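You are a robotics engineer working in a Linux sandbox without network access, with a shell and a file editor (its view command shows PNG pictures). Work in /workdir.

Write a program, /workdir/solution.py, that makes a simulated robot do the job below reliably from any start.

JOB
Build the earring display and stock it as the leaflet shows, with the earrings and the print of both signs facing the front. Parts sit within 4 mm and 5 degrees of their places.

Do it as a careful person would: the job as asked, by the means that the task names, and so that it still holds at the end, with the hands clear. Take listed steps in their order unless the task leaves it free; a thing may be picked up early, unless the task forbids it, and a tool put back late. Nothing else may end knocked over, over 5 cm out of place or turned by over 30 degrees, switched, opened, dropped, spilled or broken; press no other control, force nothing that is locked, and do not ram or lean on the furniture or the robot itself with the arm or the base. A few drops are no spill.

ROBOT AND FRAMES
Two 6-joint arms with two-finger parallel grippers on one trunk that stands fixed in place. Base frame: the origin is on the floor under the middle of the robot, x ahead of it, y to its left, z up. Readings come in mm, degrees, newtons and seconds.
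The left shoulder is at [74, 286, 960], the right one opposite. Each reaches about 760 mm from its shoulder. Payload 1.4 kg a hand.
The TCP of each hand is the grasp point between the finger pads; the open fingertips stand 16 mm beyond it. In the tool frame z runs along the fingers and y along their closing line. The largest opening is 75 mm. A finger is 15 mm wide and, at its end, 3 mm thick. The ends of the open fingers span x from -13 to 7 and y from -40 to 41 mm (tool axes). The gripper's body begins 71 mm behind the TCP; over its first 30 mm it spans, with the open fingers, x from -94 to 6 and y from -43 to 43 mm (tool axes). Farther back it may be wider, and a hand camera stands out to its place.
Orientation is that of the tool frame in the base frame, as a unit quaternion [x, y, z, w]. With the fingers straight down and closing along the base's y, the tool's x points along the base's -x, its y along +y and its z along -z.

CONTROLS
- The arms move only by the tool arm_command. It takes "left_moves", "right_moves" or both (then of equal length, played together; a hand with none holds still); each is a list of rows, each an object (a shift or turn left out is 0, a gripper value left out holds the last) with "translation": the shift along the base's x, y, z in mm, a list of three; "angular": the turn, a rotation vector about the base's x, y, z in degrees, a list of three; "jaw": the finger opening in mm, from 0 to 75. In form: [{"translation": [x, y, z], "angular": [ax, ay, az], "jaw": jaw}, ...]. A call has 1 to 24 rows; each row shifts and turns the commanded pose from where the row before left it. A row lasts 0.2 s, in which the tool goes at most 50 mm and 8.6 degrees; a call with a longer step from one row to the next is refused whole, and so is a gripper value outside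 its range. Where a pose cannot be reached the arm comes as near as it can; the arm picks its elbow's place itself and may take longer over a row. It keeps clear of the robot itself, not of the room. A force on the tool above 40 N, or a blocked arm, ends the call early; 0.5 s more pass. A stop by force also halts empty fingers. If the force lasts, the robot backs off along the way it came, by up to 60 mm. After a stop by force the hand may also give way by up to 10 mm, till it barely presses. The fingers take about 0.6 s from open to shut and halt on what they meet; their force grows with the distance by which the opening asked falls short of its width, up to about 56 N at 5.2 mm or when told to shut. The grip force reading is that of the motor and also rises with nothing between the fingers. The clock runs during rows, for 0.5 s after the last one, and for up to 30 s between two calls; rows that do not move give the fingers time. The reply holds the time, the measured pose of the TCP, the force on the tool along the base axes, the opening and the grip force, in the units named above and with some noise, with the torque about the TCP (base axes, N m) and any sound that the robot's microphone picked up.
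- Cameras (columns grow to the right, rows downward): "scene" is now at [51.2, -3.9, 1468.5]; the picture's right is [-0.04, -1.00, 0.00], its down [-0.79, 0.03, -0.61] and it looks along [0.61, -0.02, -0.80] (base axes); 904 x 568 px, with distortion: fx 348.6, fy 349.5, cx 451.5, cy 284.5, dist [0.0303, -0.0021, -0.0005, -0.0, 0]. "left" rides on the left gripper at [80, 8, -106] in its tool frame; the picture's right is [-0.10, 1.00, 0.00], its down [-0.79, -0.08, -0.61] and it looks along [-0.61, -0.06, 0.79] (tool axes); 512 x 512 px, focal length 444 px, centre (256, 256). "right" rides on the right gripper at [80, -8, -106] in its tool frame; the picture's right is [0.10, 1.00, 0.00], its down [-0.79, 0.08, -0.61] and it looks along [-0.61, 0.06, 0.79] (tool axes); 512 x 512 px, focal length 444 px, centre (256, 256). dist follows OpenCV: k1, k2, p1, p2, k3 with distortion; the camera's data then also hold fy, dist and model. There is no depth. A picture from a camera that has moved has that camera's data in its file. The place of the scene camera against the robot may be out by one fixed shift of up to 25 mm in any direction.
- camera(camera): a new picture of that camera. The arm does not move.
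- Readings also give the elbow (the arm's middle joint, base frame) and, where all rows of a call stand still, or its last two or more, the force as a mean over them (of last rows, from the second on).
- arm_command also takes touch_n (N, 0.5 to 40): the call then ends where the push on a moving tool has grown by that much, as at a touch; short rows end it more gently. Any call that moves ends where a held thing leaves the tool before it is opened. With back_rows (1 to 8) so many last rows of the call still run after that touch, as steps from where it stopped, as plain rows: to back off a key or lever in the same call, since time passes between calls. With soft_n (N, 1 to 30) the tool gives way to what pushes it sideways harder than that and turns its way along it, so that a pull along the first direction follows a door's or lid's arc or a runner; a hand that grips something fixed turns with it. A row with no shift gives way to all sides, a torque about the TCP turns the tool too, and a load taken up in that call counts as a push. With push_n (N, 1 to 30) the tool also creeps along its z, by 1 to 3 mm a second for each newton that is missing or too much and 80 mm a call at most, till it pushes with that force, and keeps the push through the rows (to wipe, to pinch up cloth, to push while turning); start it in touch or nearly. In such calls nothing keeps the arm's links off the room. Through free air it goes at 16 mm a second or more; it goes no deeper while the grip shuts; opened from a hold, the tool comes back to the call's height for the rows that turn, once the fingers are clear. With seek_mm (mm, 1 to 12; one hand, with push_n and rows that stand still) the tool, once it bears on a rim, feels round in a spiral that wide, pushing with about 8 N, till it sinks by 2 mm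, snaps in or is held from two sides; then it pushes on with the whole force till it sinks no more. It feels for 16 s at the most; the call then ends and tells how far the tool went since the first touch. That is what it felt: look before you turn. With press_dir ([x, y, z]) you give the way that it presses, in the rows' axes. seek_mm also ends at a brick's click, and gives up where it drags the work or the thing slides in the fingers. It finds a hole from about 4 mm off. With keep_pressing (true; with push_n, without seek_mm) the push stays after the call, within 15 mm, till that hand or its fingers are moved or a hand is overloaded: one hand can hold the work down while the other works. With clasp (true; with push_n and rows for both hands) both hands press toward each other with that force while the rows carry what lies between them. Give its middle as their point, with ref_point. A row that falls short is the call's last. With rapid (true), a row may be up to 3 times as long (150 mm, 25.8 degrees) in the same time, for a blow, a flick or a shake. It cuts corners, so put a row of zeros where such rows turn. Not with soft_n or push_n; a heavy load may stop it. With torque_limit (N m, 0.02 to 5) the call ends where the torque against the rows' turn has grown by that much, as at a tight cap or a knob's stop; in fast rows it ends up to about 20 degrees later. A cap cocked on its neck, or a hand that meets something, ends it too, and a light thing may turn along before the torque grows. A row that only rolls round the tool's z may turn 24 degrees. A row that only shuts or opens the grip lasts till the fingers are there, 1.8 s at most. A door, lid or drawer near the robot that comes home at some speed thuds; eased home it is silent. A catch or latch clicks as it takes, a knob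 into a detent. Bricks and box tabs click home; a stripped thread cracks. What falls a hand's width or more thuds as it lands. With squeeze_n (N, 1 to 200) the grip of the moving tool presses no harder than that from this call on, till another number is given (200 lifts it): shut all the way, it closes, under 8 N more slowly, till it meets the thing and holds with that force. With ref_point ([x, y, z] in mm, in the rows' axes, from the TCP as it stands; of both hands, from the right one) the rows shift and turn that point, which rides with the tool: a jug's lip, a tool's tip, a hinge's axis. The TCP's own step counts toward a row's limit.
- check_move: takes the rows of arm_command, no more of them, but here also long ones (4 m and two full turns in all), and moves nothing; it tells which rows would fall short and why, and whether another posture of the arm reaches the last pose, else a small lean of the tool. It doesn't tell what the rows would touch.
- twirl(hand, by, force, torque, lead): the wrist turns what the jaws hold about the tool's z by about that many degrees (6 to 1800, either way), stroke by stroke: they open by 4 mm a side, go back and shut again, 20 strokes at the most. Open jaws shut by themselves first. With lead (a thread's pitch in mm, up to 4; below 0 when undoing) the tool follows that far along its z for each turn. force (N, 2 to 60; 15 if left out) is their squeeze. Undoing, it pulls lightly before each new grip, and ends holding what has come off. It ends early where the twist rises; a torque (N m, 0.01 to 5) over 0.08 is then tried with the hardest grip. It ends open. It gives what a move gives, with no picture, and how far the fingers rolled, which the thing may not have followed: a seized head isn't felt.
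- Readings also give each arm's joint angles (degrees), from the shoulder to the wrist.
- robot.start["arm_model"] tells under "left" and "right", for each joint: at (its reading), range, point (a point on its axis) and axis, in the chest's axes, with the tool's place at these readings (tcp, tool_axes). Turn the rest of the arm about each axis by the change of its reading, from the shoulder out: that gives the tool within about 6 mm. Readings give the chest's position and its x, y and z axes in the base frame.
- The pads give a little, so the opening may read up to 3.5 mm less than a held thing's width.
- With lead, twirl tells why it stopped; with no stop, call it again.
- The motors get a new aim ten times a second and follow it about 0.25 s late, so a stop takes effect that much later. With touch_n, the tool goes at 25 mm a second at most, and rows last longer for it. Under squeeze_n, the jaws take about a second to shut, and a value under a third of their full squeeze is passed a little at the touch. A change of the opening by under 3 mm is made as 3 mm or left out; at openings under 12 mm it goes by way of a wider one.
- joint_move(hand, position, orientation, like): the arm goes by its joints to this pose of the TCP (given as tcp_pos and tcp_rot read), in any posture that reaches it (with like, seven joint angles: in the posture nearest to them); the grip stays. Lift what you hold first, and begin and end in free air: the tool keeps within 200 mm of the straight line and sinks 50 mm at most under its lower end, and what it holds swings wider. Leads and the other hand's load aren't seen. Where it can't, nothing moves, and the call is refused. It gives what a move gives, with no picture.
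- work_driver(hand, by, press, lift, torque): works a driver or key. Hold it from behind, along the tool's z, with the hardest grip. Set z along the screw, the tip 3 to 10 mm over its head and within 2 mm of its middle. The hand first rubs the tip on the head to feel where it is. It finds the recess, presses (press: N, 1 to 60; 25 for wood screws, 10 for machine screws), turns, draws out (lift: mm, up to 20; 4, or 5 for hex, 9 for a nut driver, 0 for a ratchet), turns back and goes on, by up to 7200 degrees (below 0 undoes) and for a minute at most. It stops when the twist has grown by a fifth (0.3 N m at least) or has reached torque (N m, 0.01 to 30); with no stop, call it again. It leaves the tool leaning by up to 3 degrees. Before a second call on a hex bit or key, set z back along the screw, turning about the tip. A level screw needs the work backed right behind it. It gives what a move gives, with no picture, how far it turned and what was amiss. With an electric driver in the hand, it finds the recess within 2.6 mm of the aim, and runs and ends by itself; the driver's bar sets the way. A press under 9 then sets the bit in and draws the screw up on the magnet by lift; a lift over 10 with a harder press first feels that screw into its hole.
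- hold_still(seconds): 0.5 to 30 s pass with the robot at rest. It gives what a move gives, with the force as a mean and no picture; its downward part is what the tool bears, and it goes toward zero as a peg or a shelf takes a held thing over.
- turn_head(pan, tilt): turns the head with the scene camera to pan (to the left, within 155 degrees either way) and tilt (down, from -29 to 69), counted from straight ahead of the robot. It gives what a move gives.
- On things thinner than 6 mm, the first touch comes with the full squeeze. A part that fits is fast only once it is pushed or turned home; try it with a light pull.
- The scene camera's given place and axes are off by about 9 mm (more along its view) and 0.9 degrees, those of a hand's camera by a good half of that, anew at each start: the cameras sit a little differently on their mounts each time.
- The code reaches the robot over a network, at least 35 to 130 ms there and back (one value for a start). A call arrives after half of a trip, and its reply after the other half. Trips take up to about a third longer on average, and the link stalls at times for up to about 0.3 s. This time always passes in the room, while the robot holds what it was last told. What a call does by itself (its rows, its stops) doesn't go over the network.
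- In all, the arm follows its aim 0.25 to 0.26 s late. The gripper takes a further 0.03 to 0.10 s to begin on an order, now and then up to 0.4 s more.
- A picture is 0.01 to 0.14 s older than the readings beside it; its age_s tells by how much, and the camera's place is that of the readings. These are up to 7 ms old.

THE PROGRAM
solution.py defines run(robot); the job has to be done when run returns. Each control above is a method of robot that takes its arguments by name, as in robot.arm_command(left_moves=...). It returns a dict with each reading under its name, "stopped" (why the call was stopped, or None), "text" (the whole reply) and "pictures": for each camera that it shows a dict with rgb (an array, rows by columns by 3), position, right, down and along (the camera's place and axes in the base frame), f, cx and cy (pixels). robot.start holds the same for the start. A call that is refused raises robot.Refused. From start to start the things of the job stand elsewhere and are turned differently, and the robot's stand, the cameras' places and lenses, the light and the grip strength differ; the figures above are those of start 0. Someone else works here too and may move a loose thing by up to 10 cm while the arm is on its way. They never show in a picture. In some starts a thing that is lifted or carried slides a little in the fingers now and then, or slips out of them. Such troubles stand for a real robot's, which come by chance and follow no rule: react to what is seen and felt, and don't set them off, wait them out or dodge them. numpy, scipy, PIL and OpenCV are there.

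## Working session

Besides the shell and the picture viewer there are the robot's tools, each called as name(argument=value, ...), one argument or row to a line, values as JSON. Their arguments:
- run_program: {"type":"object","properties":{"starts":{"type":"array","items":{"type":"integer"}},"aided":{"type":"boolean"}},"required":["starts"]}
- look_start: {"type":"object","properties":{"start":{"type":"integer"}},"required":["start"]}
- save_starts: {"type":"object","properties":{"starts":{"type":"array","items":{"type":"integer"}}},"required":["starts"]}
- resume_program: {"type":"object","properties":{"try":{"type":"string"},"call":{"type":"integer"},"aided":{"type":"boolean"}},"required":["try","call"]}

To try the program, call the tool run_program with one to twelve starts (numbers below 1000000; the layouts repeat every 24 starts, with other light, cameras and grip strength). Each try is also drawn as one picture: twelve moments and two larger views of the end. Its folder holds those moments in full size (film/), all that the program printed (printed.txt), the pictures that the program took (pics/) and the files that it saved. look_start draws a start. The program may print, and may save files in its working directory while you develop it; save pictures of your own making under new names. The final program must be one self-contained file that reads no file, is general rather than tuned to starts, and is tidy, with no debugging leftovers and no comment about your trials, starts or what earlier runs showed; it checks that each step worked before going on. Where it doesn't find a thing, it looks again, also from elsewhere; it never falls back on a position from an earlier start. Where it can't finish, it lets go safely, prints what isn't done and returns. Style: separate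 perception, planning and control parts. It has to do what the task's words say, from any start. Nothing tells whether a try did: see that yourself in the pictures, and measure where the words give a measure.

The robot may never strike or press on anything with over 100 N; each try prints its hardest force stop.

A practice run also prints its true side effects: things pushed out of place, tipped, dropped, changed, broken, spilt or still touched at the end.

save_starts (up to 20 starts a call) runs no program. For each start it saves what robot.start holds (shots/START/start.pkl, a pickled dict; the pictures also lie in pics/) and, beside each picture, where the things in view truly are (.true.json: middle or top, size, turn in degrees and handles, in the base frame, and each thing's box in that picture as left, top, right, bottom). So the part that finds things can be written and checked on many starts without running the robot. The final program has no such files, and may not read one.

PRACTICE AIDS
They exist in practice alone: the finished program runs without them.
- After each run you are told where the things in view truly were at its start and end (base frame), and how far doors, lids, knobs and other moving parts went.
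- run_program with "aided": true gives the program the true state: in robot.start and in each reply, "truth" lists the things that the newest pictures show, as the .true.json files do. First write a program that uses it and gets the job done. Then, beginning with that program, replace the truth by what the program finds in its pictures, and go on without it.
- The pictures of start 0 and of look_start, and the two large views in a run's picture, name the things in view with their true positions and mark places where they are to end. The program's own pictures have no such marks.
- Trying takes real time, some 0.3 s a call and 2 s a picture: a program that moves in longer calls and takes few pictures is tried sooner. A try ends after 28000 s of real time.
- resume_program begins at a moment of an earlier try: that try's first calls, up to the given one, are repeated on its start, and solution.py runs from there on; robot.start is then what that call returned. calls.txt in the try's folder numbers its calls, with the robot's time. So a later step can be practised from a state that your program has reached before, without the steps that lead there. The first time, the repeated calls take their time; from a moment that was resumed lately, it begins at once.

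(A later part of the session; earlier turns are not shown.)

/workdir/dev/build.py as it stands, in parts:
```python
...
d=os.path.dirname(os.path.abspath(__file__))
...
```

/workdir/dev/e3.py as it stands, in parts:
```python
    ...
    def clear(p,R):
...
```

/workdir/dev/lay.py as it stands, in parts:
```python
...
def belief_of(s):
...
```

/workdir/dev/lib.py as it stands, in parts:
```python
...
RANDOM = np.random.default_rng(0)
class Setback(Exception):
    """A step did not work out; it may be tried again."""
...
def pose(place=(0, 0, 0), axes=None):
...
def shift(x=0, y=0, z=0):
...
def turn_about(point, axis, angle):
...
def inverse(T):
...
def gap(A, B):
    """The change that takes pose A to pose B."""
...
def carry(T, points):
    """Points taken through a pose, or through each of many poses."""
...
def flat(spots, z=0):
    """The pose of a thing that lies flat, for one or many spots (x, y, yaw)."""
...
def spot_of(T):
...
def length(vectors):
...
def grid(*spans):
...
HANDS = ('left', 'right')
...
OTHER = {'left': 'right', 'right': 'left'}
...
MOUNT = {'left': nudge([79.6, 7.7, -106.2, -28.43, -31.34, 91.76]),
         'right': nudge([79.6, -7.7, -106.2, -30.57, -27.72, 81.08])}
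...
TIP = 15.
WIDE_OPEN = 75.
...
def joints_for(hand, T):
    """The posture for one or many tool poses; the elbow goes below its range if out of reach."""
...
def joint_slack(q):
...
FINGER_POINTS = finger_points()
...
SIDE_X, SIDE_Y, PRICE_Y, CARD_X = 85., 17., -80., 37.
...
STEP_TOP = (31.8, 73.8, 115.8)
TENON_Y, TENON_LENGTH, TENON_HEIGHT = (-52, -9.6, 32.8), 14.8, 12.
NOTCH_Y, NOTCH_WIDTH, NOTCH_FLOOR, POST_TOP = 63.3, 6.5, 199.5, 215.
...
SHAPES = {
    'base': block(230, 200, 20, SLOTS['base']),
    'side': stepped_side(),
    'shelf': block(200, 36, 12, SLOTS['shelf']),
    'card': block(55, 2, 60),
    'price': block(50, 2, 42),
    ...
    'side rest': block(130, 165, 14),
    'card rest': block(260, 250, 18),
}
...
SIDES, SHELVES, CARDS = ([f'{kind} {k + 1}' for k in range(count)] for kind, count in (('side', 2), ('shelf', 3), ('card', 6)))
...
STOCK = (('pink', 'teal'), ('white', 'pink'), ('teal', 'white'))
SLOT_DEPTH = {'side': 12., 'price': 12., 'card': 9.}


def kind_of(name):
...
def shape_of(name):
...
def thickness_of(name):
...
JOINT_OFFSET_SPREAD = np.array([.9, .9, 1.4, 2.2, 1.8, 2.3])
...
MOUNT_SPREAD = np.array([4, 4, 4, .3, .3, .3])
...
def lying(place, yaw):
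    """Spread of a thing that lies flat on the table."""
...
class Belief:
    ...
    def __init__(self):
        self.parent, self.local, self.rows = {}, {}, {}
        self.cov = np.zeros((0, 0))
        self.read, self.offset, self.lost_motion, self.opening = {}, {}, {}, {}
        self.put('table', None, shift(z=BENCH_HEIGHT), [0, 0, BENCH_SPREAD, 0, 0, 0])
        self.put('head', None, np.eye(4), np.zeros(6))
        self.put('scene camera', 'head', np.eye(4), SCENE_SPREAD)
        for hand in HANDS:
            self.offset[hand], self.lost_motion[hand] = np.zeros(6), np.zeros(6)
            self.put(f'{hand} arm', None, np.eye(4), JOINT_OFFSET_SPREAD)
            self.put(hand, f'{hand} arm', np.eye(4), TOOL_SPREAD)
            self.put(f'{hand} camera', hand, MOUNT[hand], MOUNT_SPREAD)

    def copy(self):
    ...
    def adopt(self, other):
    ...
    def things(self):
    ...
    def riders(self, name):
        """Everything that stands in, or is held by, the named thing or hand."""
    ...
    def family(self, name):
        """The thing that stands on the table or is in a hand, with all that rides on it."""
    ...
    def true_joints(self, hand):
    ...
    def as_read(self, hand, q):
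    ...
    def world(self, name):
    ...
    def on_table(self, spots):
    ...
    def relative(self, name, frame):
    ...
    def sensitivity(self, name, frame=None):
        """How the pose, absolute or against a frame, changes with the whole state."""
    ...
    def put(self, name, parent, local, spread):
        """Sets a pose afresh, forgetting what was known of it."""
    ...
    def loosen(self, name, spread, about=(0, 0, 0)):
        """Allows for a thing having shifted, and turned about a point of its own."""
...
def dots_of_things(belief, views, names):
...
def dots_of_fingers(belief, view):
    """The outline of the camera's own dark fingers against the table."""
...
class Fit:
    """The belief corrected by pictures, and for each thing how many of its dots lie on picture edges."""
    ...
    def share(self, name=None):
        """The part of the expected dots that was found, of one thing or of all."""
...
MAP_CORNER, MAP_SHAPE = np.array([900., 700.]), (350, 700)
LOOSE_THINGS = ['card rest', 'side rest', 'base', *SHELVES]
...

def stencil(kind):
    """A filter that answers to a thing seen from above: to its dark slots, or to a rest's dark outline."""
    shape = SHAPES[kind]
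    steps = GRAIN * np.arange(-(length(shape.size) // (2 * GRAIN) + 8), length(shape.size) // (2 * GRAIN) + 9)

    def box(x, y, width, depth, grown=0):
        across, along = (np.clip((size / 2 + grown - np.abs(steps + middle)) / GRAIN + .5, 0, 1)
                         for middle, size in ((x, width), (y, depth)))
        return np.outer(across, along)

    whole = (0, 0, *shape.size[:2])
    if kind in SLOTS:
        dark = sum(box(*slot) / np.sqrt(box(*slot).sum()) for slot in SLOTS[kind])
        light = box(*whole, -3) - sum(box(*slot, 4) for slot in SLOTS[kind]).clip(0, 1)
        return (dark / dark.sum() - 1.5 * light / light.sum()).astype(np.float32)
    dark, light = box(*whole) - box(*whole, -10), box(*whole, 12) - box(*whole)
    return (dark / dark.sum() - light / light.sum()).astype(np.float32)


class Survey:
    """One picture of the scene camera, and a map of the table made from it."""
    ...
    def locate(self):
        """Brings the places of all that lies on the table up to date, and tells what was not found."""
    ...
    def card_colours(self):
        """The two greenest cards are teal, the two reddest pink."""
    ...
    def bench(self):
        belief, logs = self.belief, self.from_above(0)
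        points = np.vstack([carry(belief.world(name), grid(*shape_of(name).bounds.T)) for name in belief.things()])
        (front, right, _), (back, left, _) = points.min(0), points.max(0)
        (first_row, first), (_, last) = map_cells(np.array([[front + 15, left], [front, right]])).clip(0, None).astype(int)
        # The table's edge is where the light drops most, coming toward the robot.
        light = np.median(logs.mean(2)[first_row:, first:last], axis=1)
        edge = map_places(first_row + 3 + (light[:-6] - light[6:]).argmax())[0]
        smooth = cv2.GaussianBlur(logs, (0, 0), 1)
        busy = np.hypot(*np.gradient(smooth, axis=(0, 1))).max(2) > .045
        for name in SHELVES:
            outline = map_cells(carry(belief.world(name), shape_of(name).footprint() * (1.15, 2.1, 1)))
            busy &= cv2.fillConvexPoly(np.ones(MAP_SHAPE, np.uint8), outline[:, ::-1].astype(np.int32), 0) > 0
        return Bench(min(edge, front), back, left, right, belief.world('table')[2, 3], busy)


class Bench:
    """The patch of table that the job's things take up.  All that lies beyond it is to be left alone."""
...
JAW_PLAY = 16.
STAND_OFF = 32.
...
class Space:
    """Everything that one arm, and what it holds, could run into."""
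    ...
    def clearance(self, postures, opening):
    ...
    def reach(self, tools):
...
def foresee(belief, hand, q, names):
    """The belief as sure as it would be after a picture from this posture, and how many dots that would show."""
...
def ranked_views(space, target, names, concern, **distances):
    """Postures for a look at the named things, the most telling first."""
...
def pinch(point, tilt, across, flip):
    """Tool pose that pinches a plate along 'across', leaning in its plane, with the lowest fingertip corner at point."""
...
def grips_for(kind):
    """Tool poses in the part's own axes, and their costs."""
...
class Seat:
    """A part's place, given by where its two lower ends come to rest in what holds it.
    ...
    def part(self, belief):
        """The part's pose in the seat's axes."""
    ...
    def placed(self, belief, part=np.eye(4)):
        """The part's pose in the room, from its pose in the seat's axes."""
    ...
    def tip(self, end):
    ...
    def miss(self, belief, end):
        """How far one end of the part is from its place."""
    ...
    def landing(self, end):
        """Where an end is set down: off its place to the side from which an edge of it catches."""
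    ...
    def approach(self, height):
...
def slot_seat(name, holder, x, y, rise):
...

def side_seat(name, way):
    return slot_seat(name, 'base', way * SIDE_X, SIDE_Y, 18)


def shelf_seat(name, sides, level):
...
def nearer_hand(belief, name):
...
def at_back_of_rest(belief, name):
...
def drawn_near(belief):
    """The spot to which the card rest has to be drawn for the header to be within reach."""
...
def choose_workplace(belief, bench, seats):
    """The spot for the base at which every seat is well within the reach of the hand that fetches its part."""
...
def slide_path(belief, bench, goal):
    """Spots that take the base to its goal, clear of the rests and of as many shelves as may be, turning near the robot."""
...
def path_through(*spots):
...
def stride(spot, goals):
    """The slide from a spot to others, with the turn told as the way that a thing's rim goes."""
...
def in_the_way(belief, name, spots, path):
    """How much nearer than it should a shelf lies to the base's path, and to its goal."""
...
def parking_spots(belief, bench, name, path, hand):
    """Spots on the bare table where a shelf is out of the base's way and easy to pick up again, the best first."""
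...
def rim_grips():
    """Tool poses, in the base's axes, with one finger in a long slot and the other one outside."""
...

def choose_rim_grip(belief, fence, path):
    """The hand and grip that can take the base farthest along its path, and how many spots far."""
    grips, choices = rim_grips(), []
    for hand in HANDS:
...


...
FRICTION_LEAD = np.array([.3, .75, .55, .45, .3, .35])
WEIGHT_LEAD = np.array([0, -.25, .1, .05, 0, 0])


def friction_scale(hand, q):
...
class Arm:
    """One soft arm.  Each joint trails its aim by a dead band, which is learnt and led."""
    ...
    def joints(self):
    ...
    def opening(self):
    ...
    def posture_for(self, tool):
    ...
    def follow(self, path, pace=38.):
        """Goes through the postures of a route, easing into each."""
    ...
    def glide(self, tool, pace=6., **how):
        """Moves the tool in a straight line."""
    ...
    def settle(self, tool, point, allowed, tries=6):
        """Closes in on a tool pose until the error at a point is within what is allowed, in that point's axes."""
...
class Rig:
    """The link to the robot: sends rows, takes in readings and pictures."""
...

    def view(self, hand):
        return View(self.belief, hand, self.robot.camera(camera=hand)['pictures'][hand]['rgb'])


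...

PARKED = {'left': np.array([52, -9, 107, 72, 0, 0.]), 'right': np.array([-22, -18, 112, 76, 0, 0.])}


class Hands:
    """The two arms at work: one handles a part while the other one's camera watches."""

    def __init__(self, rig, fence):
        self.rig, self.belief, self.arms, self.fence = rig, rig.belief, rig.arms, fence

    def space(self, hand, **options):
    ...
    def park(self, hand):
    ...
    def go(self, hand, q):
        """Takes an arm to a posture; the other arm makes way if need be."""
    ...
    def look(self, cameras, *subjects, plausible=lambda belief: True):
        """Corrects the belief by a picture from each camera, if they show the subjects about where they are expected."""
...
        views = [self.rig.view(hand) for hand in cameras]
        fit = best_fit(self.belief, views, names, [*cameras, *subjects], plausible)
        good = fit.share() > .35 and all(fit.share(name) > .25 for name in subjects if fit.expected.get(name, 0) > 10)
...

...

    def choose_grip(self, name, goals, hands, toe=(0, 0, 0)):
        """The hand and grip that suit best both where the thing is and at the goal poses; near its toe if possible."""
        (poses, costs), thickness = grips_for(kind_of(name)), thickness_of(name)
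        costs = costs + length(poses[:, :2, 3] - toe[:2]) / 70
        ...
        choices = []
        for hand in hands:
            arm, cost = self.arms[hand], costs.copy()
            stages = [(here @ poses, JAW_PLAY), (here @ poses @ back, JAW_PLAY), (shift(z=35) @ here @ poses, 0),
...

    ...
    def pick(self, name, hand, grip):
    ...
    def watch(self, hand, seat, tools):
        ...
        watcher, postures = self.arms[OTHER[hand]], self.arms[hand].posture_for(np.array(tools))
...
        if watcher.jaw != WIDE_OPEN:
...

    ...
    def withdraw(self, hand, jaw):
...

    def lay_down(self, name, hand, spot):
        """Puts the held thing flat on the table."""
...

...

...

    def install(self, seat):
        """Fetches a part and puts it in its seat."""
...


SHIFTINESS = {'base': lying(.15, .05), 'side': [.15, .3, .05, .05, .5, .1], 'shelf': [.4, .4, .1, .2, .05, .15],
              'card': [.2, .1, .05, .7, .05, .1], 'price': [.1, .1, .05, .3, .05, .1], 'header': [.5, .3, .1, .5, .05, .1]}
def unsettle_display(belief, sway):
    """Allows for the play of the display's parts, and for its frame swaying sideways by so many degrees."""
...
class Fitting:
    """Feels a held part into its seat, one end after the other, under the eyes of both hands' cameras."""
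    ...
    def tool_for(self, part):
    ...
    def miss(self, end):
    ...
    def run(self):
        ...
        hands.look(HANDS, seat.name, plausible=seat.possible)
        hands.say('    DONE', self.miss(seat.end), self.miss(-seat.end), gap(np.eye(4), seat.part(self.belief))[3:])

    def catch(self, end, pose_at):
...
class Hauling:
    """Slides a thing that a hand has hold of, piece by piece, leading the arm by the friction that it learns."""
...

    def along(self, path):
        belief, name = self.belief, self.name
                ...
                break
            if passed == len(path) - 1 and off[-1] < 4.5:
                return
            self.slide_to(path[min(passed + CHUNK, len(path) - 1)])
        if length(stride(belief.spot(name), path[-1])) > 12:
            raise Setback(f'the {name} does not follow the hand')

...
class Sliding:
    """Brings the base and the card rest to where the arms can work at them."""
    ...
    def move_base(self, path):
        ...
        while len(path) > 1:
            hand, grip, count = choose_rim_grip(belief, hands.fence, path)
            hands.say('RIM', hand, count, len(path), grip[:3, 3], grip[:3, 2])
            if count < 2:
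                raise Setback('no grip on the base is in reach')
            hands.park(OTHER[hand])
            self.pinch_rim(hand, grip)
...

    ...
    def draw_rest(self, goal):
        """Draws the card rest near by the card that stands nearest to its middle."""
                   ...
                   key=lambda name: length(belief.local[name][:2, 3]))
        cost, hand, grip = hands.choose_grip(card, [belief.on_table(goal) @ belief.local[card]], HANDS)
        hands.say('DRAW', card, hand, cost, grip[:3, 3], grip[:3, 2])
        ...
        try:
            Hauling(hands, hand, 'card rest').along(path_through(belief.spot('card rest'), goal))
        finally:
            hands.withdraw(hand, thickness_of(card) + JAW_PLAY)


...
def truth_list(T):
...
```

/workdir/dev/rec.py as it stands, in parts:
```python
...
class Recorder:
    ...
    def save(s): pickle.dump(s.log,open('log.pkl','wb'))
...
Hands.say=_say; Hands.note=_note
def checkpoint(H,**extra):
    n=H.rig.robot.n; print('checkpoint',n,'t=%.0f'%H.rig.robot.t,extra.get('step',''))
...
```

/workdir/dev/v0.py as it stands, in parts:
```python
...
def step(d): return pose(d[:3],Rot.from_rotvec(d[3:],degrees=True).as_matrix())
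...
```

View /tmp/s.png

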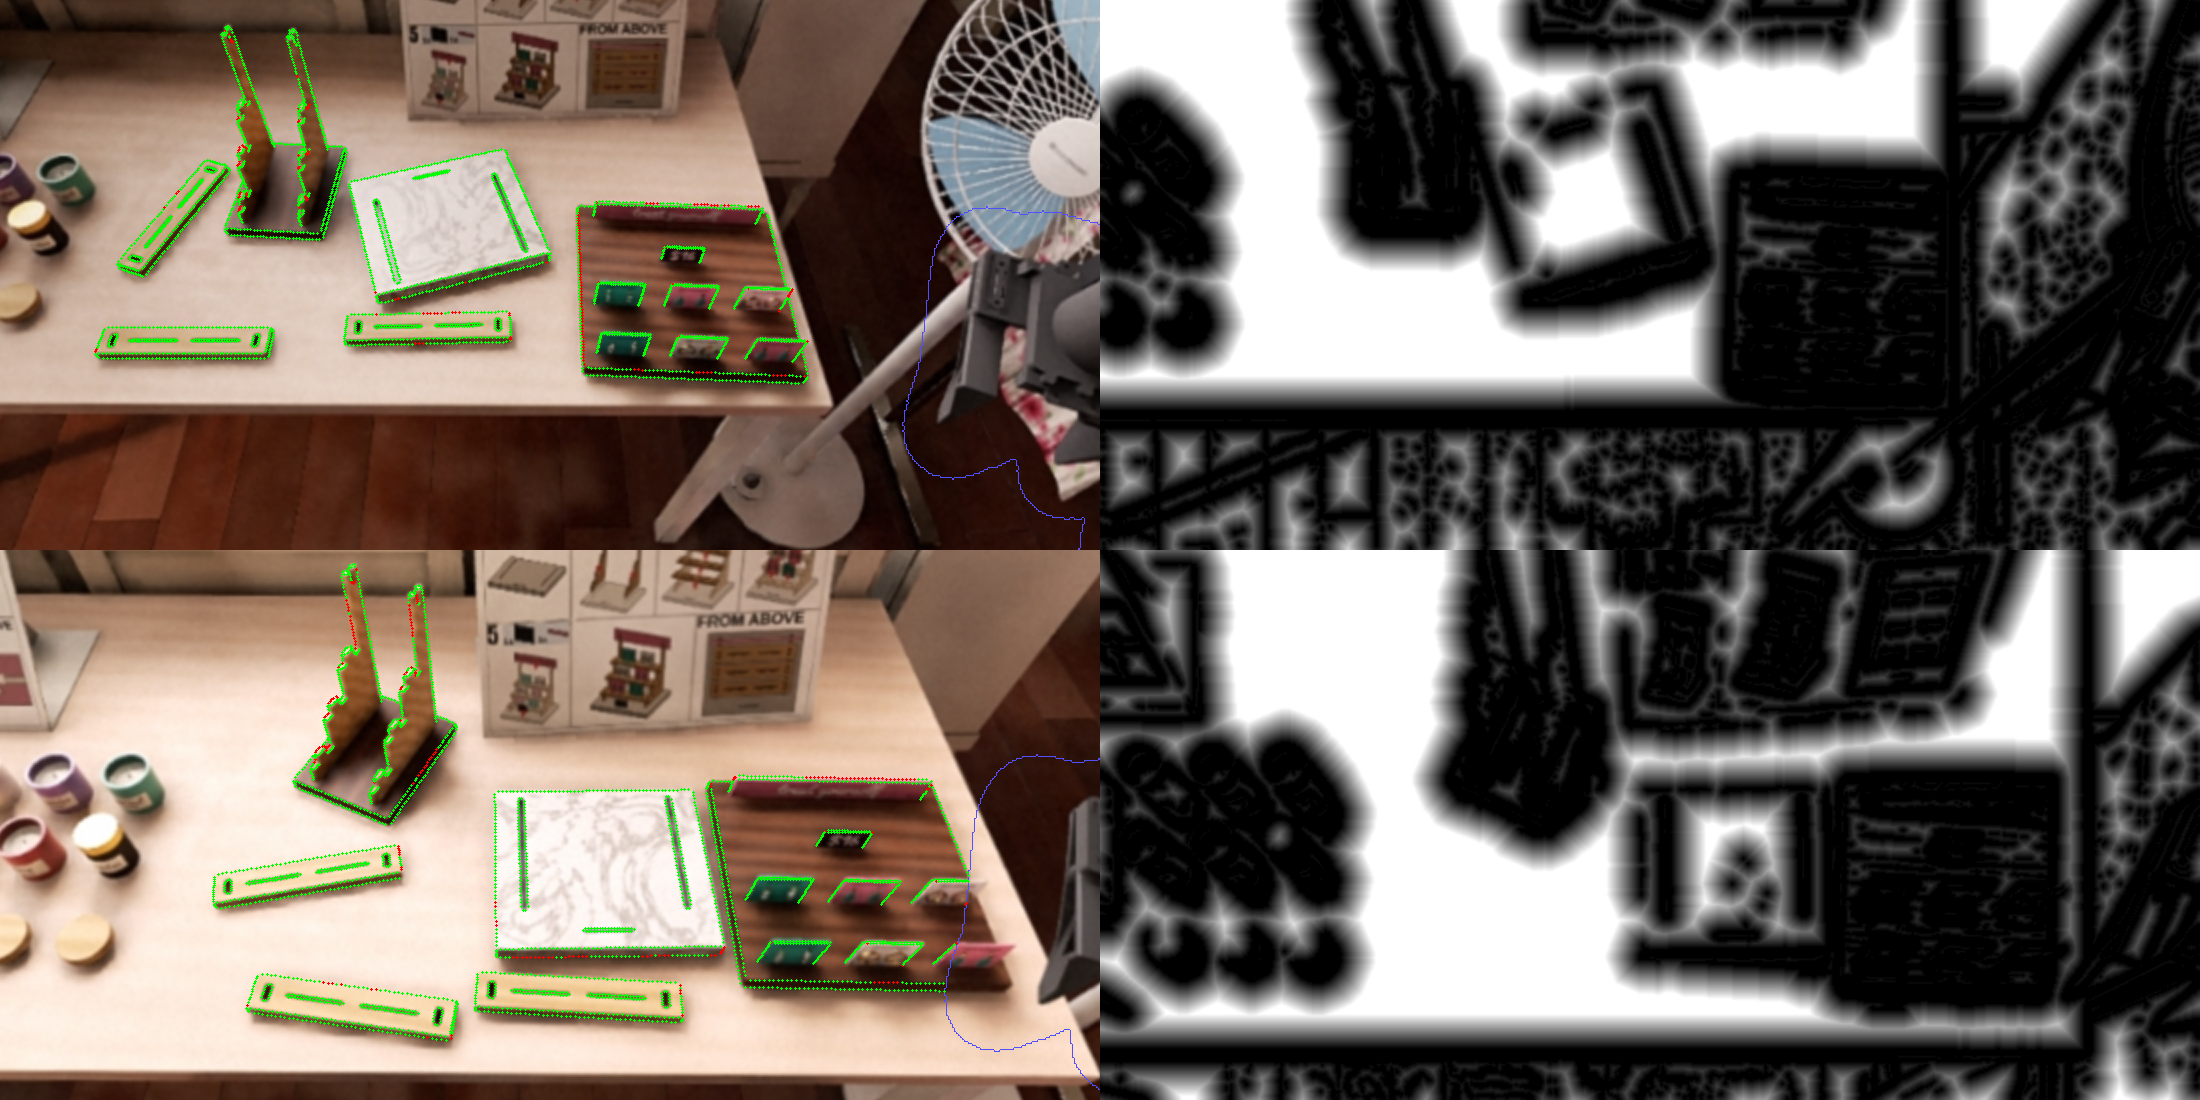

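```bash
cd /workdir/dev; python3 - <<'E'
p='src/e_survey.py'; s=open(p).read()
s=s.replace('''        # The table's edge is where the light drops most, coming toward the robot.
''','''        # The light drops most at the lower rim of the table's front edge.
''').replace(".argmax())[0]\n",".argmax())[0] + 12\n")
s=s.replace('''        for name in SHELVES:
            outline''','''        for name in loose_shelves(belief):
            outline''')
s=s.replace('''def stencil(kind):''','''def loose_shelves(belief):
    return [name for name in SHELVES if belief.parent[name] == 'table']


def stencil(kind):''')
open(p,'w').write(s)

p='src/d_vision.py'; s=open(p).read()
s+='''

def card_lean(belief, views, card):
    """A card in a shelf stands upright or lies against one lip of its slot.  None if the pictures do not tell."""
    shares = {}
    for lean in (0, -CARD_LEAN, CARD_LEAN):
        trial = belief.copy()
        trial.put(card, belief.parent[card], belief.local[card] @ turn_about(4.5 * Z, X, lean), [.7, .35, .3, .5, .2, .5])
        fit = Fit(trial, lambda guess: dots_of_things(guess, views, [card]))
        shares[lean] = fit.share() - .01 * fit.surprise ** 2
    second, best = sorted(shares, key=shares.get)[1:]
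    print('      lean', card, {k: round(float(v), 2) for k, v in shares.items()})
    return best if shares[best] > max(.3, shares[second] + .1) else None
'''
open(p,'w').write(s)
p='src/b_models.py'; s=open(p).read()
s=s.replace("SLOT_DEPTH = {'side': 12., 'price': 12., 'card': 9.}\n","SLOT_DEPTH = {'side': 12., 'price': 12., 'card': 9.}\nCARD_LEAN = 6.\n")
open(p,'w').write(s)

p='src/f_planning.py'; s=open(p).read()
s+='''

def fork_grips():
    """Tool poses for standing a card up; under the header the hand has to lean to the front."""
    top = np.array([0, 0, SHAPES['card'].size[2] - 4])
    cases = grid(range(-56, 57, 8), (1, -1), (0, 8, 16, 24))
    return (np.array([turn_about(top, X, lean) @ pinch(top - 4 * Z, tilt, Y, flip) for tilt, flip, lean in cases]),
            np.abs(cases[:, 0]) / 25 + cases[:, 2] / 12)
'''
open(p,'w').write(s)

p='src/f_seats.py'; s=open(p).read()
a=s.index("def side_seat")
s=s[:a]+'''def shelf_seat(name, level):
    return Seat(name, [(side, (0, TENON_Y[level], STEP_TOP[level])) for side in SIDES], TENON_HEIGHT, 20)


def seats_in_order(belief, colours):
    """The leaflet's steps.  The cards go in from the top row down, the ones at the front of their rest first."""
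    shelves = sorted(SHELVES, key=lambda name: length(belief.relative(name, 'base')[:2, 3]))
    seats = [slot_seat(SIDES[way > 0], 'base', way * SIDE_X, SIDE_Y, 18) for way in (1, -1)]
    seats += [shelf_seat(name, level) for level, name in enumerate(shelves)]
    cards = list(CARDS)
    for level, way in itertools.product((2, 1, 0), (1, -1)):
        cards.remove(card := next(name for name in cards if colours[name] == STOCK[level][way > 0]))
        seats.append(slot_seat(card, shelves[level], way * CARD_X, 0, 11))
    notches = [(side, (0, NOTCH_Y, NOTCH_FLOOR)) for side in SIDES]
    return seats + [slot_seat('price', 'base', 0, PRICE_Y, 12), Seat('header', notches, POST_TOP - NOTCH_FLOOR, 14)]
'''
open(p,'w').write(s)

p='src/f_workplace.py'; s=open(p).read()
a=s.index("def choose_rim_grip")
s=s[:a]+'''def pushers():
    """Tool poses, in the card rest's axes, with both fingertips at its front face."""
    poses = np.array([pinch(np.array([0, 0, 8.]), -tilt, X, -1) for tilt in range(10, 46, 5)])
    points = carry(poses, FINGER_POINTS)
    lead = np.where(points[..., 2] < SHAPES['card rest'].size[2], points[..., 1], -99).max(1)
    return np.array([shift(y=-SHAPES['card rest'].size[1] / 2 - ahead) @ T for ahead, T in zip(lead, poses)])


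def choose_hold(belief, fence, name, holds, opening, path):
    """The hand and hold that can take a thing farthest along its path, and how many spots far."""
    choices = []
    for hand in HANDS:
        space = Space(belief, hand, fence, ignore=[name], alone=True)
        tools = belief.on_table(path)[:, None] @ holds
        postures = joints_for(hand, tools)
        slack = np.minimum.accumulate(np.minimum(space.slack(postures), space.reach(shift(z=35) @ tools)), axis=0)
        counts = (slack > 12).sum(0)
        comfort = np.minimum(slack[counts - 1, np.arange(len(holds))], 25) / 8
        for k in np.argsort(-counts - comfort)[:30]:
            if counts[k] > 1:
                free = np.minimum.accumulate(space.clearance(postures[:counts[k]:2, k], opening)) > 7
                count = min(counts[k], 2 * free.sum())
                choices.append((count + comfort[k], hand, holds[k], count))
    choices = [choice for choice in choices if choice[3] > 1]
    if not choices:
        raise Setback(f'no hold on the {name} is in reach')
    return max(choices, key=lambda choice: choice[0])[1:]
'''
open(p,'w').write(s)

p='src/h_skills.py'; s=open(p).read()
s=s.replace('''    def __init__(self, rig, fence):
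        self.rig, self.belief, self.arms, self.fence = rig, rig.belief, rig.arms, fence
''','''    def __init__(self, rig):
        self.rig, self.belief, self.arms = rig, rig.belief, rig.arms
        self.fence, self.views = None, []
''')
s=s.replace('''        names = list(dict.fromkeys(name for subject in subjects for name in self.belief.family(subject)))
        views = [self.rig.view(hand) for hand in cameras]
''','''        names = list(dict.fromkeys(name for subject in subjects for name in steady_family(self.belief, subject)))
        self.views = views = [self.rig.view(hand) for hand in cameras]
''')
s=s.replace('''    def choose_grip(self, name, goals, hands, toe=(0, 0, 0)):''','''    def choose_grip(self, name, goals, toe=(0, 0, 0), grips=None):''')
s=s.replace("(poses, costs), thickness = grips_for(kind_of(name)), thickness_of(name)","(poses, costs), thickness = grips or grips_for(kind_of(name)), thickness_of(name)")
s=s.replace("        for hand in hands:\n            arm, cost","        for hand in HANDS:\n            arm, cost")
s=s.replace("names = [seat.name] + self.belief.family('base')","names = [seat.name] + steady_family(self.belief, 'base')")
a=s.index("    def install(self"); b=s.index("SHIFTINESS =")
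s=s[:a]+'''    def grip_for(self, seat):
        """The cost, hand and grip for putting a part in its seat; also settles which end goes in first."""
        choices = []
        for seat.end in (-1, 1):
            goals = [seat.placed(self.belief, part) for part in (seat.approach(25), seat.approach(-4), np.eye(4))]
            choices.append((*self.choose_grip(seat.name, goals, carry(seat.axes, seat.tip(seat.end))), seat.end))
        *choice, seat.end = min(choices, key=lambda choice: choice[0])
        return choice

    def install(self, seat):
        """Fetches a part, unless it is in a hand already, and puts it in its seat."""
        if self.belief.parent[seat.name] not in HANDS:
            cost, hand, grip = self.grip_for(seat)
            if not np.isfinite(cost):
                raise Setback(f'no grip on the {seat.name} is in reach')
            self.say('INSTALL', seat.name, hand, cost, seat.end, grip[:3, 3], grip[:3, 2])
            self.pick(seat.name, hand, grip)
        Fitting(self, self.belief.parent[seat.name], seat).run()

    def visit(self, hand, target, names, concern, **distances):
        """Takes a hand's camera to a telling view of things."""
        for q in ranked_views(self.space(hand, alone=True), target, names, concern, **distances)[:4]:
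            try:
                return self.go(hand, q)
            except Setback:
                pass
        raise Setback(f'no view of the {names[0]} is in reach')

    def stand_up(self, card):
        """Closes the jaws loosely on a leaning card, which brings it upright."""
        belief, shelf = self.belief, self.belief.parent[card]
        cost, hand, grip = self.choose_grip(card, [belief.world(card)], grips=fork_grips())
        self.say('FORK', card, hand, cost, grip[:3, 3], grip[:3, 2])
        if not np.isfinite(cost):
            raise Setback(f'the {card} is out of reach')
        arm = self.arms[hand]
        arm.set_jaw(FORK_OPEN)
        self.go(hand, arm.posture_for(belief.world(card) @ grip @ shift(z=-STAND_OFF)))
        unsettle_display(belief, .5)
        for stand_off in (14, 0):
            if not self.look([hand], shelf):
                raise Setback(f'the {shelf} is not where it was')
            arm.glide(belief.world(card) @ grip @ shift(z=-stand_off))
        for attempt in range(3):
            tool = belief.world(card) @ shift(y=FORK_BIAS) @ grip
            self.look([hand], shelf)
            arm.settle(tool, tool @ shift(z=TIP - 4), np.array([3, .5, 2, 2, 3, 2]), 4)
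            arm.set_jaw(FORK_SHUT + 5 * abs(grip[1, 2]))
            shut = arm.opening
            arm.set_jaw(FORK_OPEN)
            lean = card_lean(belief, self.views, card) if self.look([hand], shelf) else None
            self.say('    forked', shut, gap(belief.world(card) @ grip @ shift(z=TIP - 4), belief.world(hand) @ shift(z=TIP - 4)), lean, self.truth(card))
            if not lean:
                break
        self.withdraw(hand, FORK_OPEN)


FORK_OPEN, FORK_SHUT, FORK_BIAS = 22., 3.5, .8


def steady_family(belief, name):
    """A thing's family without the other cards on the display, which may lean any way."""
    return [other for other in belief.family(name) if other == name or belief.parent[other] not in SHELVES]


'''+s[b:]
s=s.replace('''        hands.say('    DONE', self.miss(seat.end), self.miss(-seat.end), gap(np.eye(4), seat.part(self.belief))[3:])
''','''        hands.say('    DONE', self.miss(seat.end), self.miss(-seat.end), gap(np.eye(4), seat.part(self.belief))[3:], hands.truth(seat.name))
        if seat.kind == 'card':
            self.belief.put(seat.name, seat.parent, inverse(self.belief.world(seat.parent)) @ seat.placed(self.belief), np.zeros(6))
            hands.say('    lean', card_lean(self.belief, hands.views, seat.name))
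''')
open(p,'w').write(s)

p='src/i_sliding.py'; s=open(p).read()
s=s.replace("def along(self, path):","def along(self, path, allowed=4.5):").replace("off[-1] < 4.5","off[-1] < allowed").replace("path[-1])) > 12:","path[-1])) > 2.5 * allowed:")
s=s.replace('''            hand, grip, count = choose_rim_grip(belief, hands.fence, path)
''','''            hand, grip, count = choose_hold(belief, hands.fence, 'base', rim_grips(), 40, path)
''').replace('''            if count < 2:
                raise Setback('no grip on the base is in reach')
''','')
s=s.replace("belief.local[card]], HANDS)","belief.local[card]])")
s=s.replace('''            Hauling(hands, hand, 'card rest').along(path_through(belief.spot('card rest'), goal))
        finally:
            hands.withdraw(hand, thickness_of(card) + JAW_PLAY)
''','''            Hauling(hands, hand, 'card rest').along(path_through(belief.spot('card rest'), goal), 8)
        finally:
            hands.withdraw(hand, thickness_of(card) + JAW_PLAY)

    def push_rest(self, goal):
        """Pushes the card rest back by its front face."""
        hands, belief = self.hands, self.belief
        path = path_through(belief.spot('card rest'), goal)
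        hand, hold, count = choose_hold(belief, hands.fence, 'card rest', pushers(), WIDE_OPEN, path)
        hands.say('PUSH', hand, count, len(path), hold[:3, 3], hold[:3, 2])
        arm = hands.arms[hand]
        arm.set_jaw(WIDE_OPEN)
        hands.go(hand, arm.posture_for(belief.world('card rest') @ shift(0, -12, 30) @ hold))
        belief.loosen('card rest', lying(2, .8))
        for place in ((0, -10, 0), (0, 0, 0)):
            if not hands.look([hand], 'card rest'):
                raise Setback('the card rest is not where it was')
            arm.glide(belief.world('card rest') @ pose(place) @ hold, free=any(place))
        try:
            Hauling(hands, hand, 'card rest').along(path[:count], 12)
        finally:
            arm.glide(shift(z=30) @ belief.world(hand) @ shift(z=-15), free=False)
''')
open(p,'w').write(s)
E
cat > src/j_job.py <<'E'
# ======================================================================================
# The job
# ======================================================================================

HEAD_TURNS = ((0, 54), (-14, 48), (16, 58))


class Job:
    """The leaflet's steps in their order.  After a setback the hands draw back and the table is surveyed anew."""

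    def __init__(self, robot):
        self.rig = Rig(robot)
        self.belief, self.hands = self.rig.belief, Hands(self.rig)
        self.sliding = Sliding(self.hands)
        self.picture = self.bench = self.rest_home = None
        self.seats = []

    def run(self):
        self.rig.park_both()
        self.survey()
        for hand in HANDS:
            self.attempt(self.calibrate, hand)
        self.mark_out()
        self.rest_home = self.belief.spot('card rest')
        colours = self.picture.card_colours()
        self.attempt(self.place_base, seats_in_order(self.belief, colours))
        self.seats = seats_in_order(self.belief, colours)
        for seat in self.seats:
            self.attempt(self.install, seat)
        self.attempt(self.return_rest)
        self.attempt(self.tidy_cards)

    def attempt(self, step, *subjects, tries=4):
        for left in reversed(range(tries)):
            try:
                return step(*subjects)
            except Setback as setback:
                print(f'Setback: {setback}.')
                if not left:
                    raise
                self.recover()

    def recover(self):
        for hand in HANDS:
            self.hands.back_out(hand)
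        for hand in HANDS:
            self.hands.park(hand)
        self.survey()

    def survey(self):
        for pan, tilt in HEAD_TURNS:
            self.picture = Survey(self.belief, self.rig.scene(pan, tilt))
            missing = self.picture.locate()
            if not missing:
                return self.bench or self.mark_out()
        raise Setback(f'not found: {", ".join(missing)}')

    def mark_out(self):
        self.bench = self.picture.bench()
        self.hands.fence = self.bench.fence

    def calibrate(self, hand):
        """Learns where a hand's camera sits from its fingers, and the arm's errors from the things on the table."""
        hands, belief, arm = self.hands, self.belief, self.rig.arms[hand]
        hands.visit(hand, belief.world('base')[:3, 3], ['base'], lambda later: later.sensitivity(hand, 'base'), near=300)
        for jaw in (25, 50, WIDE_OPEN):
            arm.set_jaw(jaw)
            view = self.rig.view(hand)
            belief.adopt(Fit(belief, lambda guess: dots_of_fingers(guess, view)).belief)
        if not hands.look([hand], *LOOSE_THINGS):
            raise Setback(f'the {hand} camera does not find the base')
        hands.say('calibrated', hand, belief.offset[hand], gap(MOUNT[hand], belief.local[hand + ' camera']))
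        hands.park(hand)

    def place_base(self, seats):
        """Step 1: the base comes to where both arms reach all its seats, facing the front."""
        belief = self.belief
        for hand in HANDS:
            for name in belief.riders(hand):
                self.hands.lay_down(name, hand, self.parking[name])
        path = slide_path(belief, self.bench, choose_workplace(belief, self.bench, seats))
        self.hands.say('WORKPLACE', path[0], path[-1], len(path))
        for name in SHELVES:
            if in_the_way(belief, name, belief.spot(name), path) > 0:
                self.set_aside(name, path)
        self.sliding.move_base(path)

    def set_aside(self, name, path):
        hands, belief = self.hands, self.belief
        for spot in parking_spots(belief, self.bench, name, path, OTHER[nearer_hand(belief, 'card rest')])[:12]:
            cost, hand, grip = hands.choose_grip(name, [belief.on_table(spot)])
            if np.isfinite(cost):
                hands.say('PARK', name, belief.spot(name), spot, hand, cost)
                self.parking = {name: spot}
                hands.pick(name, hand, grip)
                return hands.lay_down(name, hand, spot)
        raise Setback(f'no place to put the {name} aside')

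    def install(self, seat):
        belief = self.belief
        if at_back_of_rest(belief, seat.name) and length(stride(belief.spot('card rest'), drawn_near(belief))) > 25:
            self.sliding.draw_rest(drawn_near(belief))
        self.hands.install(seat)

    def return_rest(self):
        while (back := carry(inverse(flat(self.belief.spot('card rest'))), np.r_[self.rest_home[:2], 0])[1]) > 20:
            self.sliding.push_rest(spot_of(self.belief.world('card rest') @ shift(y=back)))

    def leaning_cards(self):
        """Looks at the cards on the display until it is clear of each how it stands."""
        hands, belief, leans = self.hands, self.belief, dict.fromkeys(CARDS)
        for hand in HANDS * 2:
            unclear = [card for card in CARDS if leans[card] is None]
            if unclear:
                self.rig.arms[hand].set_jaw(WIDE_OPEN)
                unsettle_display(belief, .5)
                later = belief.copy()
                for card in unclear:
                    later.loosen(card, (0, 0, 0, 4, 0, 0))
                hands.visit(hand, np.mean([belief.world(card)[:3, 3] for card in unclear], axis=0) + 30 * Z,
                            steady_family(belief, 'base') + unclear,
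                            lambda guess: np.array([guess.sensitivity(card, guess.parent[card])[3] for card in unclear]),
                            belief=later, near=200)
                if hands.look([hand], 'base'):
                    leans.update({card: card_lean(belief, hands.views, card) for card in unclear})
        hands.say('LEANS', leans, [hands.truth(card) for card in CARDS])
        return [card for card in CARDS if leans[card] != 0]

    def tidy_cards(self):
        for _ in range(4):
            cards = self.leaning_cards()
            if not cards:
                return
            for card in sorted(cards, key=lambda card: -self.belief.world(card)[2, 3]):
                self.hands.stand_up(card)
        raise Setback('some cards keep leaning')


def run(robot):
    job = Job(robot)
    try:
        job.run()
    except Setback as setback:
        print(f'The display is not finished: {setback}.')
    job.recover()
E
python3 - <<'E'
p='/workdir/dev/src/h_skills.py'; s=open(p).read()
s=s.replace('''    def visit(self, hand, target, names, concern, **distances):
        """Takes a hand's camera to a telling view of things."""
        for q in ranked_views(self.space(hand, alone=True), target, names, concern, **distances)[:4]:''','''    def visit(self, hand, target, names, concern, belief=None, **distances):
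        """Takes a hand's camera to a telling view of things."""
        space = Space(belief or self.belief, hand, self.fence, alone=True)
        for q in ranked_views(space, target, names, concern, **distances)[:4]:''')
s=s.replace('''    def lay_down(self''','''    def back_out(self, hand):
        """Lifts a hand clear of whatever it is near; empty jaws open first."""
        arm, belief = self.arms[hand], self.belief
        if not belief.riders(hand) and arm.jaw == 0:
            arm.set_jaw(arm.opening + JAW_PLAY)
        if self.space(hand, alone=True).clearance(arm.joints[None], arm.opening)[0] < 15:
            arm.glide(shift(z=35) @ belief.world(hand), 4, free=False)

    def lay_down(self''')
s=s.replace('''PARKED = {'left': np.array([52, -9, 107, 72, 0, 0.]), 'right': np.array([-22, -18, 112, 76, 0, 0.])}

''','')
open(p,'w').write(s)
p='/workdir/dev/src/g_control.py'; s=open(p).read()
s=s.replace('''WEIGHT_LEAD = np.array([0, -.25, .1, .05, 0, 0])
''','''WEIGHT_LEAD = np.array([0, -.25, .1, .05, 0, 0])
PARKED = {'left': np.array([52, -9, 107, 72, 0, 0.]), 'right': np.array([-22, -18, 112, 76, 0, 0.])}
''')
s=s.replace('''    def view(self, hand):''','''    def park_both(self):
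        """Takes the arms from where they start, high over the table, out of the scene camera's view."""
        for hand in HANDS:
            self.arms[hand].follow([PARKED[hand]])

    def scene(self, pan, tilt):
        self.robot.turn_head(pan=pan, tilt=tilt)
        return self.robot.camera(camera='scene')['pictures']['scene']

    def view(self, hand):''')
open(p,'w').write(s)
s=open('/workdir/dev/rec.py').read()
a=s.index("def checkpoint(")
s=s[:a]+'''def _truth(self,name):
    rob=self.rig.robot; c=[t for k,t in truth_list(rob.truth or []) if k==kind_of(name)]
    if not c: return '-'
    p=carry(self.belief.world(name),shape_of(name).middle); t=min(c,key=lambda t:length(p-t['centre']))
    return 'T%s/%d/%d'%(str([int(v) for v in t['centre']]).replace(' ',''),t['yaw'],t['tilt']) if length(p-t['centre'])<30 else '-'
Hands.truth=_truth
def _snote(self,name,best,spots): print('   search',name,'%.2f'%best.share() if best else None,best.belief.spot(name).round() if best else '')
Survey.note=_snote
_run=run
def run(robot):
    robot=Recorder(robot)
    try: _run(robot)
    finally: robot.save(); print('end t=%.0f'%robot.t)
'''
open('/workdir/dev/rec.py','w').write(s)
E
python3 build.py dv.py rec.py; python3 -m pyflakes ../solution.py 2>/dev/null | head; cat > fake.py <<'E'
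# kinematic dry run of the planning on the stored layouts
from lay import *
import lib
class FakeBench:
    def __init__(s,B,e,r):
        P=np.vstack([carry(B.world(n),grid(*shape_of(n).bounds.T)) for n in B.things()]); (_,right,_),(back,left,_)=P.min(0),P.max(0)
        s.b=Bench(e,back,left,right,740,np.zeros(MAP_SHAPE,bool)|(np.arange(700)<(700-r-985)/2)); 
class FakeRobot:
    def __init__(s): s.start=None
def make(s):
    B,e,r=belief_of(s); rig=object.__new__(Rig); rig.belief=B; rig.robot=FakeRobot(); rig.grip_force={h:50. for h in HANDS}; rig.tool_reading={}
    for h in HANDS:
        B.offset[h]=RANDOM.normal(0,1,6)*JOINT_OFFSET_SPREAD*.8; B.read[h]=B.as_read(h,PARKED[h]); rig.tool_reading[h]=np.eye(4)
        B.put(h+' arm',None,np.eye(4),JOINT_OFFSET_SPREAD/5); B.put(h+' camera',h,MOUNT[h],MOUNT_SPREAD/10)
    rig.arms={h:Arm(rig,h) for h in HANDS}
    job=object.__new__(Job); job.rig=rig; job.belief=B; job.hands=Hands(rig); job.sliding=Sliding(job.hands); job.bench=FakeBench(B,e,r).b; job.hands.fence=job.bench.fence
    return job
LOG=[]
def put_joints(a,q):
    sl=joint_slack(a.belief.as_read(a.hand,np.array(q))).min(); a.belief.read[a.hand]=a.belief.as_read(a.hand,q[-1]); a.belief.read[a.hand]+=q[-1]-a.joints
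    if sl<0: LOG.append('LIMIT%s%.0f'%(a.hand[0],sl))
Arm.move=lambda a,q,free=True:put_joints(a,q)
Arm.bear=lambda a,t,l,p:put_joints(a,a.posture_for(np.array(t)))
Arm.relax=lambda a:None
def set_jaw(a,j,squeeze=200): a.jaw=j; a.belief.opening[a.hand]=j if j else {31.:26.5}.get(a.opening,a.opening-16)
Arm.set_jaw=set_jaw
def look(H,cams,*subjects,**k):
    B=H.belief; names=list(dict.fromkeys(n for s in subjects for n in steady_family(B,s)))
    for h in cams:
        B2,c=foresee(B,h,B.true_joints(h),names); B.cov=B2.cov
        if c<40: LOG.append('fewdots%d'%c)
    return True
Hands.look=look; Hands.truth=lambda *a:''
def say(H,*a):
    if a[0] in('INSTALL','FORK','DRAW'): LOG.append('%s%s:%s%.0f'%(a[0][0] if a[0][0]!='I' else '',a[1][:2],a[2][0],a[3]))
    if a[0] in('RIM','PUSH'): LOG.append('%s%s%d'%(a[0],a[1][0],a[2]))
    if a[0]=='PARK': LOG.append('PARK')
    if a[0]=='WORKPLACE': LOG.append(str(a[2].round().astype(int)))
Hands.say=say; lib.card_lean=lambda *a:0
def catch(F,end,pose_at): F.arm.glide(F.tool_for(pose_at(F.seat.landing(F.seat.end)+Z*(F.seat.depth+7)))); F.arm.glide(F.tool_for(np.eye(4)))
Fitting.catch=catch
for s in [int(a) for a in sys.argv[1:]]:
    LOG.clear(); t=time.time(); job=make(s); B=job.belief; col=dict(zip(CARDS,'teal white pink teal pink white'.split())); job.rest_home=B.spot('card rest')
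    try:
        job.place_base(seats_in_order(B,col))
        for seat in seats_in_order(B,col): job.install(seat)
        job.return_rest(); job.leaning_cards()
        for c in CARDS: job.hands.stand_up(c)
        for h in HANDS: job.hands.park(h)
    except Setback as e: LOG.append('FAIL '+str(e)); pickle.dump((B.__dict__,job.bench),open('/tmp/fail%d.pkl'%s,'wb'))
    print(s,' '.join(LOG),'t%.0f'%(time.time()-t),flush=True)
E
export OMP_NUM_THREADS=1 OPENBLAS_NUM_THREADS=1; (timeout 500 python3 fake.py 0 2 > /tmp/a.txt 2>&1 & timeout 500 python3 fake.py 13 4 > /tmp/b.txt 2>&1; wait); cat /tmp/a.txt /tmp/b.txt
```

```text
0 [430 -70 -87] PARK RIMr32 si:l5 fewdots25 fewdots32 si:l3 fewdots29 sh:l3 sh:l4 sh:l5 ca:r5 ca:r4 ca:r2 Dca:r1 ca:r4 ca:r2 ca:r2 pr:r2 fewdots31 FAIL no grip on the header is in reach t33
2 [445  35 -93] PARK RIMl44 RIMr33 si:l3 fewdots29 si:l3 fewdots29 sh:l4 sh:l4 FAIL no grip on the shelf 2 is in reach t15
13 [370 -85 -90] PARK RIMl18 si:l3 fewdots34 si:l3 fewdots28 sh:l3 sh:l4 sh:l6 ca:r3 ca:r3 ca:r3 Dca:r1 ca:r3 ca:r2 ca:r2 pr:r2 fewdots31 he:r5 fewdots35 PUSHr7 Fca:r3 Fca:r3 Fca:r1 Fca:r1 Fca:r1 Fca:r2 t37
4 [385 -70 -81] FAIL no place to put the shelf 3 aside t1
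```

```bash
cd /workdir/dev; sed -i 's/if c<40:/if c<15:/' fake.py; cat > all.sh <<'E'
export OMP_NUM_THREADS=1 OPENBLAS_NUM_THREADS=1
n=$#; a=(); b=(); i=0; for s in "$@"; do if (( i%2 )); then b+=($s); else a+=($s); fi; i=$((i+1)); done
python3 fake.py ${a[@]} > /tmp/a.txt 2>&1 & python3 fake.py ${b[@]} > /tmp/b.txt 2>&1; wait; cat /tmp/a.txt /tmp/b.txt | sort -n
E
bash all.sh $(seq 0 23)
```

```text
0 [430 -70 -87] PARK RIMr32 si:l5 si:l3 sh:l3 sh:l4 sh:l5 ca:r5 ca:r4 ca:r2 Dca:r1 ca:r4 ca:r2 ca:r2 pr:r2 FAIL no grip on the header is in reach t31
1 [430 -40 -90] FAIL no place to put the shelf 3 aside t1
2 [445  35 -93] PARK RIMl44 RIMr33 si:l3 si:l3 sh:l4 sh:l4 FAIL no grip on the shelf 2 is in reach t15
3 [430 -55 270] PARK PARK RIMl38 RIMl43 RIMl2 si:l3 si:l2 sh:l3 sh:l4 FAIL no grip on the shelf 3 is in reach t12
4 [385 -70 -81] FAIL no place to put the shelf 3 aside t1
5 [430  35 264] PARK FAIL no place to put the shelf 3 aside t4
6 [400 -55 -90] PARK RIMl25 si:l3 si:l2 sh:l3 sh:l4 FAIL no grip on the shelf 3 is in reach t10
7 [400 -55 -90] FAIL no place to put the shelf 3 aside t2
8 [430  50 -90] PARK PARK RIMl26 si:l3 si:l4 sh:l3 sh:l4 sh:l5 ca:r6 ca:r5 ca:r5 Dca:r1 FAIL no grip on the card 6 is in reach t31
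9 [430  20 -90] FAIL no place to put the shelf 3 aside t1
10 [400  80 -90] PARK RIMl22 si:l2 si:l3 sh:l3 sh:l4 sh:l5 ca:r4 ca:r5 ca:r5 Dca:r1 FAIL no grip on the card 6 is in reach t20
11 [400 -55 -90] PARK RIMl29 si:l3 si:l3 sh:l3 sh:l4 sh:l7 ca:r3 ca:r4 ca:r2 Dca:r1 ca:r3 ca:r2 ca:r2 pr:r2 he:r6 PUSHr18 Fca:r3 Fca:r3 Fca:r2 Fca:r1 Fca:r1 Fca:r2 t33
12 [415  80 267] PARK RIMl24 RIMl30 si:l3 si:l3 sh:l4 sh:l5 sh:l7 ca:r6 ca:r5 ca:r4 Dca:r1 FAIL no grip on the card 6 is in reach t21
13 [385 -70 -93] PARK PARK RIMl16 si:l3 si:l3 sh:l3 sh:l4 FAIL no grip on the shelf 2 is in reach t9
14 [430 -10 -93] PARK RIMl24 si:l2 si:l2 sh:l3 sh:l4 FAIL no grip on the shelf 2 is in reach t8
15 [385 -25 -93] PARK PARK RIMl23 si:l2 si:l2 sh:l3 sh:l4 FAIL no grip on the shelf 3 is in reach t10
16 [415  50 -90] PARK RIMl36 RIMl24 si:l2 si:l2 sh:l3 sh:l4 sh:l5 ca:r4 ca:r5 ca:r3 Dca:r1 FAIL no grip on the card 6 is in reach t20
17 [430 -10 -93] FAIL no place to put the shelf 3 aside t4
18 [385 -10 -90] PARK RIMl22 si:l2 si:l2 sh:l4 sh:l4 sh:l5 ca:r3 ca:r4 ca:r2 Dca:r1 ca:r3 ca:r2 ca:r2 pr:r2 he:r5 PUSHr12 Fca:l3 Fca:r3 Fca:r2 Fca:r1 Fca:l1 Fca:l2 t31
19 [400 -40 -96] FAIL no place to put the shelf 3 aside t4
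20 [385 -85 -81] PARK RIMl21 si:l3 si:l2 sh:l3 sh:l4 FAIL no grip on the shelf 3 is in reach t12
21 [370 -55 -90] FAIL no place to put the shelf 3 aside t4
22 [ 385 -115  -87] PARK RIMl19 si:l4 FAIL no view of the place for the side 2 t3
23 [415  50 270] FAIL no place to put the shelf 3 aside t4
```

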